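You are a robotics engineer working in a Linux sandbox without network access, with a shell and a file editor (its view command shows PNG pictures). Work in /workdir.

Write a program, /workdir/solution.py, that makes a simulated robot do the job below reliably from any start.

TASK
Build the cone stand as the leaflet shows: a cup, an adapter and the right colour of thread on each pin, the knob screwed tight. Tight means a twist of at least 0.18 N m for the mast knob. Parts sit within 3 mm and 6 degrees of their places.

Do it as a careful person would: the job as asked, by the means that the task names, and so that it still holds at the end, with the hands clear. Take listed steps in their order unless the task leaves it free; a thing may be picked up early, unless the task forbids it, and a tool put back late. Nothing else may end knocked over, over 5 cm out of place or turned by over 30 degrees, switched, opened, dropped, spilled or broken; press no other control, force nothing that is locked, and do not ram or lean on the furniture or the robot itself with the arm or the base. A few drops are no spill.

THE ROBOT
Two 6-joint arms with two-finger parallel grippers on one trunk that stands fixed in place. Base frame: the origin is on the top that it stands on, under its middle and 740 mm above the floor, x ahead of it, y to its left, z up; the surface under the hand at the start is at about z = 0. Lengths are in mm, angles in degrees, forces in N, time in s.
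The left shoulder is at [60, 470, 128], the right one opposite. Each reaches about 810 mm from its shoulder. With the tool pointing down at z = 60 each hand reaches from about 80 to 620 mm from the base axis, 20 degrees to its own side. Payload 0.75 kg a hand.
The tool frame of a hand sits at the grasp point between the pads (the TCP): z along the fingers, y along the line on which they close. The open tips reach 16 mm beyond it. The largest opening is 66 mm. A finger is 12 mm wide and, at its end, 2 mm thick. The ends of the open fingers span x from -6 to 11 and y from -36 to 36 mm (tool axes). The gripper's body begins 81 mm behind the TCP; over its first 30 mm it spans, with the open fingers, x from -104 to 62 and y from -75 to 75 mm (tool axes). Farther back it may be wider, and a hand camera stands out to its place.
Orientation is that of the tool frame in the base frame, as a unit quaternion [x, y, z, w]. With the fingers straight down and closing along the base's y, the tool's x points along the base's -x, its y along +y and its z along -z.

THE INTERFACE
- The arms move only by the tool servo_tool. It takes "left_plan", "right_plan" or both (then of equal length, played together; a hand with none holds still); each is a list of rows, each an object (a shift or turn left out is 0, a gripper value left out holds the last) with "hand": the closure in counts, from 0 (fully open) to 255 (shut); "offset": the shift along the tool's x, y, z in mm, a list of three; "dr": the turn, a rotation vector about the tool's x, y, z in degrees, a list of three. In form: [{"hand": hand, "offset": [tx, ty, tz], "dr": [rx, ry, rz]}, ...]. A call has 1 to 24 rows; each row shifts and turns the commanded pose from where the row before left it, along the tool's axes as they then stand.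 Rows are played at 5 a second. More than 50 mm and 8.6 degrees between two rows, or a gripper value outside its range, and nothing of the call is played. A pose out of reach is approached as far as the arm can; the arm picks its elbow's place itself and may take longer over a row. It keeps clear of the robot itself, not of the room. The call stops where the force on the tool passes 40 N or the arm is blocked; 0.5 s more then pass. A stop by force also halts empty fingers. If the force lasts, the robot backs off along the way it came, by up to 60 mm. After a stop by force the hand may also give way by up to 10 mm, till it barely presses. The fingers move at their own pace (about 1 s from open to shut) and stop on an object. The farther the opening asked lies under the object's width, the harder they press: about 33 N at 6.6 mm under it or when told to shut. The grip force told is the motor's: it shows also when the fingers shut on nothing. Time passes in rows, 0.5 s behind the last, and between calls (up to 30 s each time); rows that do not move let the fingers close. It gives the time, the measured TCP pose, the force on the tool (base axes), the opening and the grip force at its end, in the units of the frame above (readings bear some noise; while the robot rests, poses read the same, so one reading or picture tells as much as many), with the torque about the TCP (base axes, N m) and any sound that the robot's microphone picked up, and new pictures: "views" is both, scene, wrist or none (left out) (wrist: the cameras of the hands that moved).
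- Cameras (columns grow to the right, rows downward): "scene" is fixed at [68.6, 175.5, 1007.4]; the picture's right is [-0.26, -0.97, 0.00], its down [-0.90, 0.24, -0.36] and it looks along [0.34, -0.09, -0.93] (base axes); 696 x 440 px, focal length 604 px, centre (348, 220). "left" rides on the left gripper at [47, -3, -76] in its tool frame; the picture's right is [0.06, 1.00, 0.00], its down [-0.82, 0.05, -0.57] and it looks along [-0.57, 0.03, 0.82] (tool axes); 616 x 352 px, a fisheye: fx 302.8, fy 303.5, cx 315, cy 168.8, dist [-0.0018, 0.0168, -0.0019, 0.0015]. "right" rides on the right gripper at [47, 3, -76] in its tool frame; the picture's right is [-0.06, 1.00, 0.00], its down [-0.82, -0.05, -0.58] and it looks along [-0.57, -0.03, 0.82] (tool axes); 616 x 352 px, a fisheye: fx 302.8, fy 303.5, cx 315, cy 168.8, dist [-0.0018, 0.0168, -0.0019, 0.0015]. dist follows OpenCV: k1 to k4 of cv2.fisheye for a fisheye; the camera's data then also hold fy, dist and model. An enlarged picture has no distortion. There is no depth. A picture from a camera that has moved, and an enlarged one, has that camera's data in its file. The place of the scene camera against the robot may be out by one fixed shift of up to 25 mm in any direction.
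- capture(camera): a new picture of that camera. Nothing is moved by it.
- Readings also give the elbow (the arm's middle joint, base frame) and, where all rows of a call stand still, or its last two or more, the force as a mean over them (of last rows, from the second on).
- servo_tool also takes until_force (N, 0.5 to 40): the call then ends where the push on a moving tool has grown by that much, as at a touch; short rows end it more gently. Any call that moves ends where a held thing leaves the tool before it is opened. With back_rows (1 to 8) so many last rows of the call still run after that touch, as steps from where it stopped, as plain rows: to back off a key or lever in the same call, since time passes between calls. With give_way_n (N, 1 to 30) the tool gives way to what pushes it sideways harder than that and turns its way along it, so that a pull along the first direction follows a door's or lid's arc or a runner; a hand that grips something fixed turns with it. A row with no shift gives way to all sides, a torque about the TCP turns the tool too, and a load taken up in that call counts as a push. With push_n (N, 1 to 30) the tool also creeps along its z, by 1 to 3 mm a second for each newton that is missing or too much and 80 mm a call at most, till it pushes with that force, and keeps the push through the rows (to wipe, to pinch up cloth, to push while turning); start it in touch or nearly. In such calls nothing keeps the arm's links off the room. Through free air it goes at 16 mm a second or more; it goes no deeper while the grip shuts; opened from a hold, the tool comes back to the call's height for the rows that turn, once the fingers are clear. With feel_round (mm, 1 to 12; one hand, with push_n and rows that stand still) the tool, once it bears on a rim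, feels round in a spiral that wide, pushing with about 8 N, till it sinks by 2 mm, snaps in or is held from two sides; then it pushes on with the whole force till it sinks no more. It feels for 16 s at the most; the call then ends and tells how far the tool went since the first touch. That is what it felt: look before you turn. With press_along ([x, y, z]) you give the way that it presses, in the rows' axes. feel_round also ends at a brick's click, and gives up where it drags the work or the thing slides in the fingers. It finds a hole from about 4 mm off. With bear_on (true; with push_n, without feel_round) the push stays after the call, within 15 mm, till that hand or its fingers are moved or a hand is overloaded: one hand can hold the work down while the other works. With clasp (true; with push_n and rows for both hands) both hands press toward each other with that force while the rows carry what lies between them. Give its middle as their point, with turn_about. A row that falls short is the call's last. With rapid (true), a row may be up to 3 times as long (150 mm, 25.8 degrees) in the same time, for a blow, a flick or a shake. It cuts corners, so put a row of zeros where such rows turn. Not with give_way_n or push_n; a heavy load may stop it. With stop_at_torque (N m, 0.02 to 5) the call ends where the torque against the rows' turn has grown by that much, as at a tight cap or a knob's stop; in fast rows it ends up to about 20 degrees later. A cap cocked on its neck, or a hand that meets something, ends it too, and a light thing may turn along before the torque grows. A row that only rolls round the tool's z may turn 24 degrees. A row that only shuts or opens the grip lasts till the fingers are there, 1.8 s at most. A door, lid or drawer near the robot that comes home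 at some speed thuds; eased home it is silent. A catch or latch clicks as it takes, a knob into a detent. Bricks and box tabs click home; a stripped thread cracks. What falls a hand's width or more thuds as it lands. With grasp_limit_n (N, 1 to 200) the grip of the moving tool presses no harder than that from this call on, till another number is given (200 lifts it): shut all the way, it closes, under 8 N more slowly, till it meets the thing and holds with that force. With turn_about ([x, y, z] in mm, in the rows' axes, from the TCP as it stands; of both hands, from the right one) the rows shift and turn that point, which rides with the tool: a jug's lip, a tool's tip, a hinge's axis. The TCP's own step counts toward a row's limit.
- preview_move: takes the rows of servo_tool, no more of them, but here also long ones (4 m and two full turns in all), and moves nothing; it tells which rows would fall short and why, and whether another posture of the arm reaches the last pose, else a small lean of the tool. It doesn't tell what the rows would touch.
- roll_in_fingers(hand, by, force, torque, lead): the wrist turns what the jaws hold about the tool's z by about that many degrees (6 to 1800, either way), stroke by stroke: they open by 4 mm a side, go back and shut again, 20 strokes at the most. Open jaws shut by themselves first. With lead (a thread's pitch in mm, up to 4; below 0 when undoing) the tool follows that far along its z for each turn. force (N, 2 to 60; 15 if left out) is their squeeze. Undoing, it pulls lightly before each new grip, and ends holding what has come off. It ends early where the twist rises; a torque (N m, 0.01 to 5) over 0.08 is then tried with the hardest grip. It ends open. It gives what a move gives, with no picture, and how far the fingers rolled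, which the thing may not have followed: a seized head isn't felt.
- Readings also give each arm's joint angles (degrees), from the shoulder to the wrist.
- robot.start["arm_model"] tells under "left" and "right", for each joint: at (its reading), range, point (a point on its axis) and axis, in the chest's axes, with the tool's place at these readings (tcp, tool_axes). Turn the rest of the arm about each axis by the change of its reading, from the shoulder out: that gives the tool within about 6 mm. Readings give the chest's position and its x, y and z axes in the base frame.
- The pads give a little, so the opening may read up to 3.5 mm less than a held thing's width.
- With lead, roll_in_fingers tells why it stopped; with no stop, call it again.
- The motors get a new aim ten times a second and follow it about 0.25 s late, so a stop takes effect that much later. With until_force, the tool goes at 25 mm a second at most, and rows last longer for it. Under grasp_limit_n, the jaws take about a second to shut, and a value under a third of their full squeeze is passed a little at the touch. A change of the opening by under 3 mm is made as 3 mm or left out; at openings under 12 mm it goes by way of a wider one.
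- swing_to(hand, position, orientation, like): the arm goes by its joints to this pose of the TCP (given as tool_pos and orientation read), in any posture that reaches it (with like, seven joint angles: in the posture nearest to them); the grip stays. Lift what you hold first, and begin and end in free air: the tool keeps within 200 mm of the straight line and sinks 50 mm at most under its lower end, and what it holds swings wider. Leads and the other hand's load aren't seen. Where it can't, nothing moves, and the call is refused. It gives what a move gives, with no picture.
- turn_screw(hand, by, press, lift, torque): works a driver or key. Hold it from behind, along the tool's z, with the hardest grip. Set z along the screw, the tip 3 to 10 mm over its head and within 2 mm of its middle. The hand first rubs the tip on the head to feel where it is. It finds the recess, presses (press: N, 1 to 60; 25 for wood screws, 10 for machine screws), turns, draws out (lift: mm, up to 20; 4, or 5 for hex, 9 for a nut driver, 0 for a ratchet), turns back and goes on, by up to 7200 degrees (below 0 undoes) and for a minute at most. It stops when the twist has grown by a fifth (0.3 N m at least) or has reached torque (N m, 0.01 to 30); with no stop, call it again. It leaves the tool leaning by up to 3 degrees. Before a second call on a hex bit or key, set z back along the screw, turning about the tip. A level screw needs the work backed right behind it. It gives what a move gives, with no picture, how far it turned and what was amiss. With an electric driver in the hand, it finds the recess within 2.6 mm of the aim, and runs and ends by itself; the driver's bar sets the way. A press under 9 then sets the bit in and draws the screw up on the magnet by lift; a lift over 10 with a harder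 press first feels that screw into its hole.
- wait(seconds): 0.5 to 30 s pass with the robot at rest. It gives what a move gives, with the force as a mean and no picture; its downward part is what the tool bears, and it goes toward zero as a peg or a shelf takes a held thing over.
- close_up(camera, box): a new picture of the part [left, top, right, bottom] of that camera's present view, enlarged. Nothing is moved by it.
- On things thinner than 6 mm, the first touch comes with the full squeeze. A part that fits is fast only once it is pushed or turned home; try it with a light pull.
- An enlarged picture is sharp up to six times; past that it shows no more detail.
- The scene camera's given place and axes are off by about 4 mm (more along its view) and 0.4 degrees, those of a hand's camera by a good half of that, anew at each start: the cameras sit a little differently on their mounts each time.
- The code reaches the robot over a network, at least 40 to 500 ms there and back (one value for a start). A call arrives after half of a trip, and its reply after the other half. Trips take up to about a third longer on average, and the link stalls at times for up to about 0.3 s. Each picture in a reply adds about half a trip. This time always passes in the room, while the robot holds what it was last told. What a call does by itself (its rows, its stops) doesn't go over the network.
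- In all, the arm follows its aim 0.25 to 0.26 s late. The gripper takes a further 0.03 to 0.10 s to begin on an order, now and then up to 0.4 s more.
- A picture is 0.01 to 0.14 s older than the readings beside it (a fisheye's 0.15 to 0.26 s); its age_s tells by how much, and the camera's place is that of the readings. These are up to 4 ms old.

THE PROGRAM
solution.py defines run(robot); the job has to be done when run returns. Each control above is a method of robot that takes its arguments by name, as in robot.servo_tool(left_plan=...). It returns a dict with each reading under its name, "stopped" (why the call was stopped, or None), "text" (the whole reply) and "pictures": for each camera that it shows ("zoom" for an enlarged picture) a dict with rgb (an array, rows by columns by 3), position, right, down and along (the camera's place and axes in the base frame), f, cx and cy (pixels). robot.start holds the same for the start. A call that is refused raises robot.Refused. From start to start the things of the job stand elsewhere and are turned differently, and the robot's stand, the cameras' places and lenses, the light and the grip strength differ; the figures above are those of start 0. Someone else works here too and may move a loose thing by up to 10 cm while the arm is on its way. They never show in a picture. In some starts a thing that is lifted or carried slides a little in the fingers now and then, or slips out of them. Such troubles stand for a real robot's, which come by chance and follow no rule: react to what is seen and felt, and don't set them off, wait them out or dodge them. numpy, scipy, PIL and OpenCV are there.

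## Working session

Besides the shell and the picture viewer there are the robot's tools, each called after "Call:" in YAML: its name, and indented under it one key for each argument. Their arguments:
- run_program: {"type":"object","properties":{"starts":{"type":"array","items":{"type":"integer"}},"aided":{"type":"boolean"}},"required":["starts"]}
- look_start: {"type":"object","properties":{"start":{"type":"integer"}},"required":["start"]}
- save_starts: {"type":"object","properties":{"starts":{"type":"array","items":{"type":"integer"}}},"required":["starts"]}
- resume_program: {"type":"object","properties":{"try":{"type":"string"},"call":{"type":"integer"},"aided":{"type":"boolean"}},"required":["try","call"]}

Start 0 reads:
time: 0.0
left_tool_pos: [335.5, 108.9, 218.9]
left_orientation: [0.003, 1.0, 0.009, -0.007]
left_contact_force: [0.0, 0.7, 0.6]
left_ft_torque: [-0.02, 0.01, -0.01]
left_grip_width: 66.0
left_finger_force: 0.0
left_joint angles: [52.6, 20.4, 0.0, 63.8, 0.1, 97.1, 52.3]
left_elbow: [157.0, 342.1, 388.1]
right_tool_pos: [312.8, -162.8, 220.2]
right_orientation: [-0.004, 1.0, -0.007, -0.007]
right_contact_force: [-0.4, 0.0, -0.4]
right_ft_torque: [0.0, 0.02, 0.02]
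right_grip_width: 66.0
right_finger_force: 0.2
right_joint angles: [50.5, 8.2, 0.0, 81.3, 0.1, 91.7, 50.0]
right_elbow: [124.8, -392.0, 417.1]
chest position: [-0.1, -0.0, 128.1]
chest axes: [[1.0, 0.0004, 0.0], [-0.0004, 1.0, 0.0], [0.0, 0.0, 1.0]]
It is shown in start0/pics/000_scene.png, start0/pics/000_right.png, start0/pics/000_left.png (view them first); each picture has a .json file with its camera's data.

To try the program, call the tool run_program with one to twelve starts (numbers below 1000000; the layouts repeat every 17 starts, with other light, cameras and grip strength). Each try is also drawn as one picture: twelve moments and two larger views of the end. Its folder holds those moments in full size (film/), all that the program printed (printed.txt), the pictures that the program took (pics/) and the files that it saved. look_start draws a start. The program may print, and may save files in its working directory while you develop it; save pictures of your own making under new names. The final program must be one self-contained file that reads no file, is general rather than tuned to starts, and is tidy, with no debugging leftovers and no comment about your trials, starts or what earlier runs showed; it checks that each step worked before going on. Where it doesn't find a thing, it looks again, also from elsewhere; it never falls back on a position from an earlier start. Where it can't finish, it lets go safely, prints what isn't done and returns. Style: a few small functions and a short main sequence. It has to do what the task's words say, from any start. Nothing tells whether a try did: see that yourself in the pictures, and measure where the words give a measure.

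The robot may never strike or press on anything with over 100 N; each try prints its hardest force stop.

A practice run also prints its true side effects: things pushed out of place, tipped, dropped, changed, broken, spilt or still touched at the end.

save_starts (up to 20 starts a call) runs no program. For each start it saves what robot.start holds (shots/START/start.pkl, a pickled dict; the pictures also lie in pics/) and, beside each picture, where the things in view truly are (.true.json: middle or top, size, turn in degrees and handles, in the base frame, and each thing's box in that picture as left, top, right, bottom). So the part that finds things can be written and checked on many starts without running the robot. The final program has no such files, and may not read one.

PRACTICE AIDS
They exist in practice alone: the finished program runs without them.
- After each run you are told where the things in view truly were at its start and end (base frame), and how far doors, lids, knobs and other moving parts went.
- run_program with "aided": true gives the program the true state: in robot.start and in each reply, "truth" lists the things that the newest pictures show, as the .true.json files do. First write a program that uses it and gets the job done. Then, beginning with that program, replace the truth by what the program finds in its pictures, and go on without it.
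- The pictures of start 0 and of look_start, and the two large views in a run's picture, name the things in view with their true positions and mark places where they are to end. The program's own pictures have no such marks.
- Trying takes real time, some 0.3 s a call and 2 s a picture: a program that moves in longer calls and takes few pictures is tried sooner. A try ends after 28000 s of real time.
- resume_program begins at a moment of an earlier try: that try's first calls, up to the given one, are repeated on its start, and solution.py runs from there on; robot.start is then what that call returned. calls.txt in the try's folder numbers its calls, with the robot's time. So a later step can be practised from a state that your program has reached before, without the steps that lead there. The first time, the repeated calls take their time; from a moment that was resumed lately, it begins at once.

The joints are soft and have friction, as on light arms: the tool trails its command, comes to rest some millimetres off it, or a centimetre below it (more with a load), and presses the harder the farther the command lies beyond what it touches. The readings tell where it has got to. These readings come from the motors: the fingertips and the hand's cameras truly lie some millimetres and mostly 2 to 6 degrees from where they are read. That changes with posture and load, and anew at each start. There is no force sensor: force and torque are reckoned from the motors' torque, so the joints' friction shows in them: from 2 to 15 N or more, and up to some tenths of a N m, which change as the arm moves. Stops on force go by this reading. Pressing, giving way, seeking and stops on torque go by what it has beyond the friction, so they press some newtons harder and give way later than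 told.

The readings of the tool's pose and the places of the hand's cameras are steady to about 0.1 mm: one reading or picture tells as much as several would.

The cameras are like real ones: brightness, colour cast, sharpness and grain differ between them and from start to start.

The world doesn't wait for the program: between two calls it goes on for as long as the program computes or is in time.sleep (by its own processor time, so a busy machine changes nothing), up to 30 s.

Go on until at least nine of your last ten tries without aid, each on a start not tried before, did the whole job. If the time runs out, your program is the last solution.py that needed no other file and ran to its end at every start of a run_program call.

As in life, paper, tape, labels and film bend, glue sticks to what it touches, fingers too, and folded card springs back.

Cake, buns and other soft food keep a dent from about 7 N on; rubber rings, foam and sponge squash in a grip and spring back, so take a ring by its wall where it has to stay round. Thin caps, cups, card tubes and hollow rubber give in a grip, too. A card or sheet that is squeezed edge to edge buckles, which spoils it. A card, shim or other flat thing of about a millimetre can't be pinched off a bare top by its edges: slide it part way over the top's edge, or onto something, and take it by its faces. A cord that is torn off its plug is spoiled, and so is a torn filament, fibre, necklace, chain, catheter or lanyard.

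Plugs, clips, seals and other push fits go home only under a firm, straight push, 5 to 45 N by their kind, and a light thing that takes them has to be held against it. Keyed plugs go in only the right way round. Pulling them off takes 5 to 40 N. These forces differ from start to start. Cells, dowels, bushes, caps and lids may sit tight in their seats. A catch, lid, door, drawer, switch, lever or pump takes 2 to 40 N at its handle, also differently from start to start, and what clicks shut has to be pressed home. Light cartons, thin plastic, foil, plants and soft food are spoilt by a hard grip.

```bash
cd /workdir; ls -laR . | head -50; cat start0/pics/*.json; nproc; free -g; python3 -c "import cv2, scipy, numpy; print(cv2.__version__, scipy.__version__, numpy.__version__)"
```

```text
.:
total 16
drwxr-xr-x  4 agent agent 4096 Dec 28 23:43 .
drwxr-xr-x 22 root  root  4096 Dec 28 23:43 ..
drwxr-xr-x  2 agent agent 4096 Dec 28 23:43 pics
drwxr-xr-x  3 agent agent 4096 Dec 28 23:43 start0

./pics:
total 8
drwxr-xr-x 2 agent agent 4096 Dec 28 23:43 .
drwxr-xr-x 4 agent agent 4096 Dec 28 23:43 ..

./start0:
total 12
drwxr-xr-x 3 agent agent 4096 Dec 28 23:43 .
drwxr-xr-x 4 agent agent 4096 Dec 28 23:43 ..
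drwxr-xr-x 2 agent agent 4096 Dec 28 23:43 pics

./start0/pics:
total 1136
drwxr-xr-x 2 agent agent   4096 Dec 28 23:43 .
drwxr-xr-x 3 agent agent   4096 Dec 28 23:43 ..
-rw-r--r-- 1 agent agent    272 Jan  1  1970 000_left.json
-rw-r--r-- 1 agent agent 362456 Jan  1  1970 000_left.png
-rw-r--r-- 1 agent agent    275 Jan  1  1970 000_right.json
-rw-r--r-- 1 agent agent 324879 Jan  1  1970 000_right.png
-rw-r--r-- 1 agent agent    195 Jan  1  1970 000_scene.json
-rw-r--r-- 1 agent agent 449851 Jan  1  1970 000_scene.png
{"position": [289.7, 104.6, 295.8], "right": [-0.0545, 0.9983, 0.0166], "down": [0.8254, 0.0357, 0.5634], "along": [0.5618, 0.0445, -0.8261], "f": 302.8, "cx": 315.0, "cy": 168.8, "fy": 303.5, "dist": [-0.0018, 0.0168, -0.0019, 0.0015], "model": "fisheye", "age_s": 0.206}{"position": [267.6, -159.0, 296.2], "right": [0.0511, 0.9986, -0.0157], "down": [0.8247, -0.0333, 0.5646], "along": [0.5632, -0.0418, -0.8252], "f": 302.8, "cx": 315.0, "cy": 168.8, "fy": 303.5, "dist": [-0.0018, 0.0168, -0.0019, 0.0015], "model": "fisheye", "age_s": 0.219}{"position": [68.6, 175.5, 1007.4], "right": [-0.2617, -0.9652, 0.0], "down": [-0.9019, 0.2445, -0.356], "along": [0.3435, -0.0931, -0.9345], "f": 604.4, "cx": 348.0, "cy": 220.0, "age_s": 0.031}2
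               total        used        free      shared  buff/cache   available
Mem:               3           0           3           0           0           3
Swap:              0           0           0
4.12.0 1.16.1 2.3.5
```

View /workdir/start0/pics/000_scene.png

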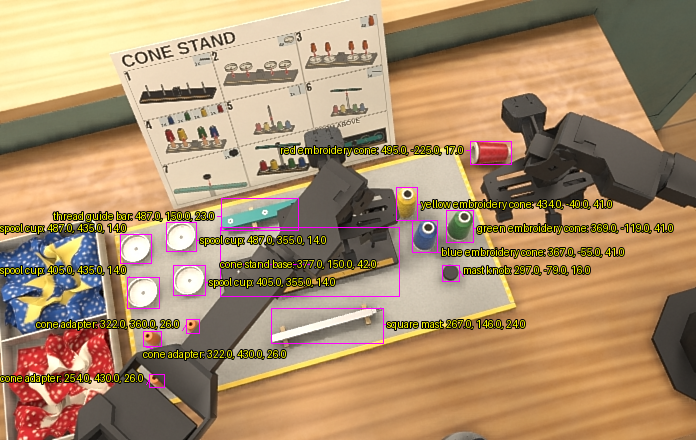

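View /workdir/start0/pics/000_right.png

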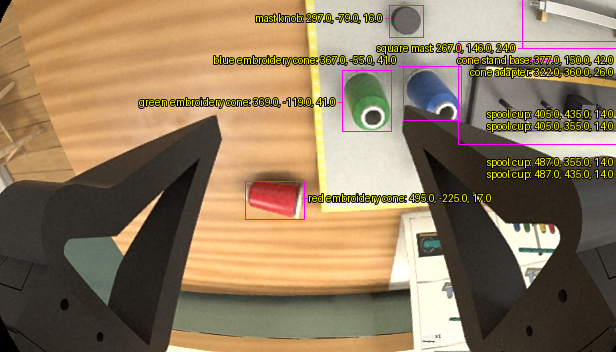

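View /workdir/start0/pics/000_left.png

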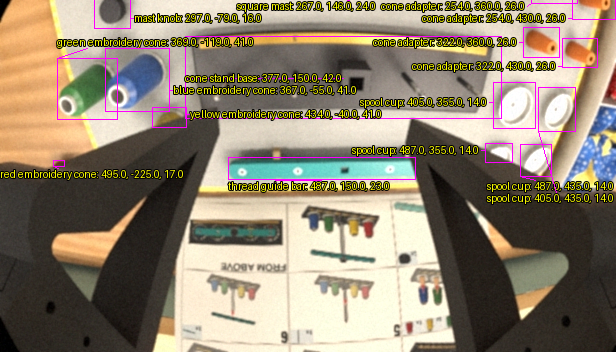

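Call:
save_starts:
  starts: [0,1,2,3,4,5,6,7,8,9,10,11,12,13,14,15,16]

```text
shots/0: start.pkl, pics/000_scene.true.json, pics/000_right.true.json, pics/000_left.true.json
shots/1: start.pkl, pics/000_scene.true.json, pics/000_right.true.json, pics/000_left.true.json
shots/2: start.pkl, pics/000_scene.true.json, pics/000_right.true.json, pics/000_left.true.json
shots/3: start.pkl, pics/000_scene.true.json, pics/000_right.true.json, pics/000_left.true.json
shots/4: start.pkl, pics/000_scene.true.json, pics/000_right.true.json, pics/000_left.true.json
shots/5: start.pkl, pics/000_scene.true.json, pics/000_right.true.json, pics/000_left.true.json
shots/6: start.pkl, pics/000_scene.true.json, pics/000_right.true.json, pics/000_left.true.json
shots/7: start.pkl, pics/000_scene.true.json, pics/000_right.true.json, pics/000_left.true.json
shots/8: start.pkl, pics/000_scene.true.json, pics/000_right.true.json, pics/000_left.true.json
shots/9: start.pkl, pics/000_scene.true.json, pics/000_right.true.json, pics/000_left.true.json
shots/10: start.pkl, pics/000_scene.true.json, pics/000_right.true.json, pics/000_left.true.json
shots/11: start.pkl, pics/000_scene.true.json, pics/000_right.true.json, pics/000_left.true.json
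shots/12: start.pkl, pics/000_scene.true.json, pics/000_right.true.json, pics/000_left.true.json
shots/13: start.pkl, pics/000_scene.true.json, pics/000_right.true.json, pics/000_left.true.json
shots/14: start.pkl, pics/000_scene.true.json, pics/000_right.true.json, pics/000_left.true.json
shots/15: start.pkl, pics/000_scene.true.json, pics/000_right.true.json, pics/000_left.true.json
shots/16: start.pkl, pics/000_scene.true.json, pics/000_right.true.json, pics/000_left.true.json
```

```bash
cd /workdir; ls -R shots/0; cat shots/0/pics/000_scene.true.json; echo; python3 -c "
import pickle
d=pickle.load(open('shots/0/start.pkl','rb'))
for k,v in d.items():
    if k=='pictures':
        for c,p in v.items(): print(c,{a:(b.shape if a=='rgb' else b) for a,b in p.items()})
    else: print(k,':',v)
"
```

```text
shots/0:
pics
start.pkl

shots/0/pics:
000_left.json
000_left.png
000_left.true.json
000_right.json
000_right.png
000_right.true.json
000_scene.json
000_scene.png
000_scene.true.json
{"time_s": 0.0, "things": [{"name": "cone stand base", "centre": [377.0, 150.0, 42.0], "size": [300.0, 80.0, 68.0], "yaw": -90.0, "tilt": 0, "foot_top_z": [8.0, 76.0], "box": [220, 227, 399, 296]}, {"name": "spool cup", "centre": [487.0, 355.0, 14.0], "size": [51.0, 51.0, 11.0], "yaw": 90.0, "tilt": 0, "foot_top_z": [8.0, 19.0], "box": [166, 222, 196, 251]}, {"name": "cone adapter", "centre": [322.0, 360.0, 26.0], "size": [22.0, 22.0, 36.0], "yaw": 90.0, "tilt": 0, "foot_top_z": [8.0, 44.0], "box": [186, 319, 199, 333]}, {"name": "red embroidery cone", "centre": [495.0, -225.0, 17.0], "size": [41.0, 39.0, 66.0], "yaw": 168.0, "tilt": 95, "foot_top_z": [-5.0, 40.0], "box": [470, 141, 511, 164]}, {"name": "spool cup", "centre": [405.0, 355.0, 14.0], "size": [51.0, 51.0, 11.0], "yaw": 90.0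, "tilt": 0, "foot_top_z": [8.0, 19.0], "box": [173, 265, 205, 295]}, {"name": "cone adapter", "centre": [254.0, 360.0, 26.0], "size": [22.0, 22.0, 36.0], "yaw": 90.0, "tilt": 0, "foot_top_z": [8.0, 44.0]}, {"name": "yellow embroidery cone", "centre": [434.0, -40.0, 41.0], "size": [41.0, 39.0, 66.0], "yaw": -78.0, "tilt": 0, "foot_top_z": [8.0, 74.0], "box": [396, 187, 417, 220]}, {"name": "spool cup", "centre": [487.0, 435.0, 14.0], "size": [51.0, 51.0, 11.0], "yaw": 90.0, "tilt": 0, "foot_top_z": [8.0, 19.0], "box": [120, 234, 151, 263]}, {"name": "cone adapter", "centre": [322.0, 430.0, 26.0], "size": [22.0, 22.0, 36.0], "yaw": 90.0, "tilt": 0, "foot_top_z": [8.0, 44.0], "box": [143, 331, 161, 346]}, {"name": "green embroidery cone", "centre": [369.0, -119.0, 41.0], "size": [41.0, 39.0, 66.0], "yaw": -89.0, "tilt": 0, "foot_top_z": [8.0, 74.0], "box": [446, 210, 473, 242]}, {"name": "spool cup", "centre": [405.0, 435.0, 14.0], "size": [51.0, 51.0, 11.0], "yaw": 90.0, "tilt": 0, "foot_top_z": [8.0, 19.0], "box": [127, 277, 159, 308]}, {"name": "cone adapter", "centre": [254.0, 430.0, 26.0], "size": [22.0, 22.0, 36.0], "yaw": 90.0, "tilt": 0, "foot_top_z": [8.0, 44.0], "box": [149, 374, 164, 387]}, {"name": "blue embroidery cone", "centre": [367.0, -55.0, 41.0], "size": [41.0, 39.0, 66.0], "yaw": 90.0, "tilt": 0, "foot_top_z": [8.0, 74.0], "box": [412, 220, 437, 252]}, {"name": "square mast", "centre": [267.0, 146.0, 24.0], "size": [12.0, 12.0, 188.0], "yaw": 127.0, "tilt": 90, "foot_top_z": [18.0, 30.0], "box": [271, 308, 383, 343]}, {"name": "thread guide bar", "centre": [487.0, 150.0, 23.0], "size": [258.0, 22.0, 9.0], "yaw": -90.0, "tilt": 0, "foot_top_z": [18.0, 27.0], "box": [221, 198, 298, 230]}, {"name": "mast knob", "centre": [297.0, -79.0, 16.0], "size": [26.0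, 26.0, 16.0], "yaw": 25.0, "tilt": 0, "foot_top_z": [8.0, 24.0], "box": [442, 265, 459, 281]}]}
stopped : None
text : time: 0.0
left_tool_pos: [335.5, 108.9, 218.9]
left_orientation: [0.003, 1.0, 0.009, -0.007]
left_contact_force: [0.0, 0.7, 0.6]
left_ft_torque: [-0.02, 0.01, -0.01]
left_grip_width: 66.0
left_finger_force: 0.0
left_joint angles: [52.6, 20.4, 0.0, 63.8, 0.1, 97.1, 52.3]
left_elbow: [157.0, 342.1, 388.1]
right_tool_pos: [312.8, -162.8, 220.2]
right_orientation: [-0.004, 1.0, -0.007, -0.007]
right_contact_force: [-0.4, 0.0, -0.4]
right_ft_torque: [0.0, 0.02, 0.02]
right_grip_width: 66.0
right_finger_force: 0.2
right_joint angles: [50.5, 8.2, 0.0, 81.3, 0.1, 91.7, 50.0]
right_elbow: [124.8, -392.0, 417.1]
chest position: [-0.1, -0.0, 128.1]
chest axes: [[1.0, 0.0004, 0.0], [-0.0004, 1.0, 0.0], [0.0, 0.0, 1.0]]
time : 0.0
left_tool_pos : [335.5, 108.9, 218.9]
left_orientation : [0.003, 1.0, 0.009, -0.007]
left_contact_force : [0.0, 0.7, 0.6]
left_ft_torque : [-0.02, 0.01, -0.01]
left_grip_width : 66.0
left_finger_force : 0.0
left_joint angles : [52.6, 20.4, 0.0, 63.8, 0.1, 97.1, 52.3]
left_elbow : [157.0, 342.1, 388.1]
right_tool_pos : [312.8, -162.8, 220.2]
right_orientation : [-0.004, 1.0, -0.007, -0.007]
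right_contact_force : [-0.4, 0.0, -0.4]
right_ft_torque : [0.0, 0.02, 0.02]
right_grip_width : 66.0
right_finger_force : 0.2
right_joint angles : [50.5, 8.2, 0.0, 81.3, 0.1, 91.7, 50.0]
right_elbow : [124.8, -392.0, 417.1]
chest position : [-0.1, -0.0, 128.1]
chest axes : [[1.0, 0.0004, 0.0], [-0.0004, 1.0, 0.0], [0.0, 0.0, 1.0]]
scene {'position': array([  68.6,  175.5, 1007.4]), 'right': array([-0.2617, -0.9652,  0.    ]), 'down': array([-0.9019,  0.2445, -0.356 ]), 'along': array([ 0.3435, -0.0931, -0.9345]), 'f': 604.4, 'cx': 348.0, 'cy': 220.0, 'age_s': 0.031, 'rgb': (440, 696, 3)}
right {'position': array([ 267.6, -159. ,  296.2]), 'right': array([ 0.0511,  0.9986, -0.0157]), 'down': array([ 0.8247, -0.0333,  0.5646]), 'along': array([ 0.5632, -0.0418, -0.8252]), 'f': 302.8, 'cx': 315.0, 'cy': 168.8, 'fy': 303.5, 'dist': array([-0.0018,  0.0168, -0.0019,  0.0015]), 'model': 'fisheye', 'age_s': 0.219, 'rgb': (352, 616, 3)}
left {'position': array([289.7, 104.6, 295.8]), 'right': array([-0.0545,  0.9983,  0.0166]), 'down': array([0.8254, 0.0357, 0.5634]), 'along': array([ 0.5618,  0.0445, -0.8261]), 'f': 302.8, 'cx': 315.0, 'cy': 168.8, 'fy': 303.5, 'dist': array([-0.0018,  0.0168, -0.0019,  0.0015]), 'model': 'fisheye', 'age_s': 0.206, 'rgb': (352, 616, 3)}
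arm_model : {'left': {'at': [52.65, 20.42, 0.01, 63.81, 0.1, 97.09, 52.3], 'range': [[-175.0, 175.0], [-104.0, 70.0], [0.0, 0.0], [2.0, 178.0], [-175.0, 175.0], [-105.0, 126.0], [-175.0, 175.0]], 'point': [[60.0, 470.0, -48.0], [60.0, 470.0, 0.0], [60.0, 470.0, 0.0], [157.4, 342.4, 260.4], [278.1, 184.2, 280.5], [338.4, 105.2, 290.6], [336.8, 107.0, 185.8]], 'axis': [[0.0, 0.0, -1.0], [0.7949, 0.6067, 0.0], [0.0, 0.0, 0.0], [0.7949, 0.6067, 0.0], [-0.6036, 0.7909, -0.1005], [0.795, 0.6065, -0.0018], [0.0154, -0.0173, 0.9997]], 'slides': [False, False, False, False, False, False, False], 'tcp': [335.4, 108.6, 90.9], 'tool_axes': [[-0.9999, 0.0053, 0.0147], [0.0056, 0.9998, 0.0172], [-0.0146, 0.0172, -0.9997]]}, 'right': {'at': [50.49, 8.16, 0.0, 81.26, 0.13, 91.68, 49.97], 'range': [[-175.0, 175.0], [-104.0, 70.0], [0.0, 0.0], [2.0, 178.0], [-175.0, 175.0], [-105.0, 126.0], [-175.0, 175.0]], 'point': [[60.0, -470.0, -48.0], [60.0, -470.0, 0.0], [60.0, -470.0, 0.0], [124.6, -391.7, 288.5], [251.8, -237.4, 290.6], [315.5, -160.3, 291.6], [314.0, -161.6, 186.9]], 'axis': [[0.0, 0.0, 1.0], [-0.7715, 0.6363, 0.0], [0.0, 0.0, 0.0], [-0.7715, 0.6363, 0.0], [0.6362, 0.7714, 0.0102], [-0.7715, 0.6362, 0.0022], [-0.0139, -0.0133, -0.9998]], 'slides': [False, False, False, False, False, False, False], 'tcp': [312.8, -162.9, 91.9], 'tool_axes': [[-0.9999, -0.0082, 0.0132], [-0.0083, 0.9999, -0.0132], [-0.0131, -0.0133, -0.9998]]}}
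```

```bash
cd /workdir; python3 -c "
import cv2,numpy as np
for n,ids in enumerate([range(0,6),range(6,12),range(12,17)]):
    ims=[cv2.imread(f'shots/{i}/pics/000_scene.png') for i in ids]
    for im,i in zip(ims,ids): cv2.putText(im,str(i),(5,25),0,0.9,(255,0,255),2)
    while len(ims)<6: ims.append(ims[0]*0)
    cv2.imwrite(f'/tmp/m{n}.png',np.vstack([np.hstack(ims[k:k+2]) for k in (0,2,4)]))
"
```

```text
(no output)
```

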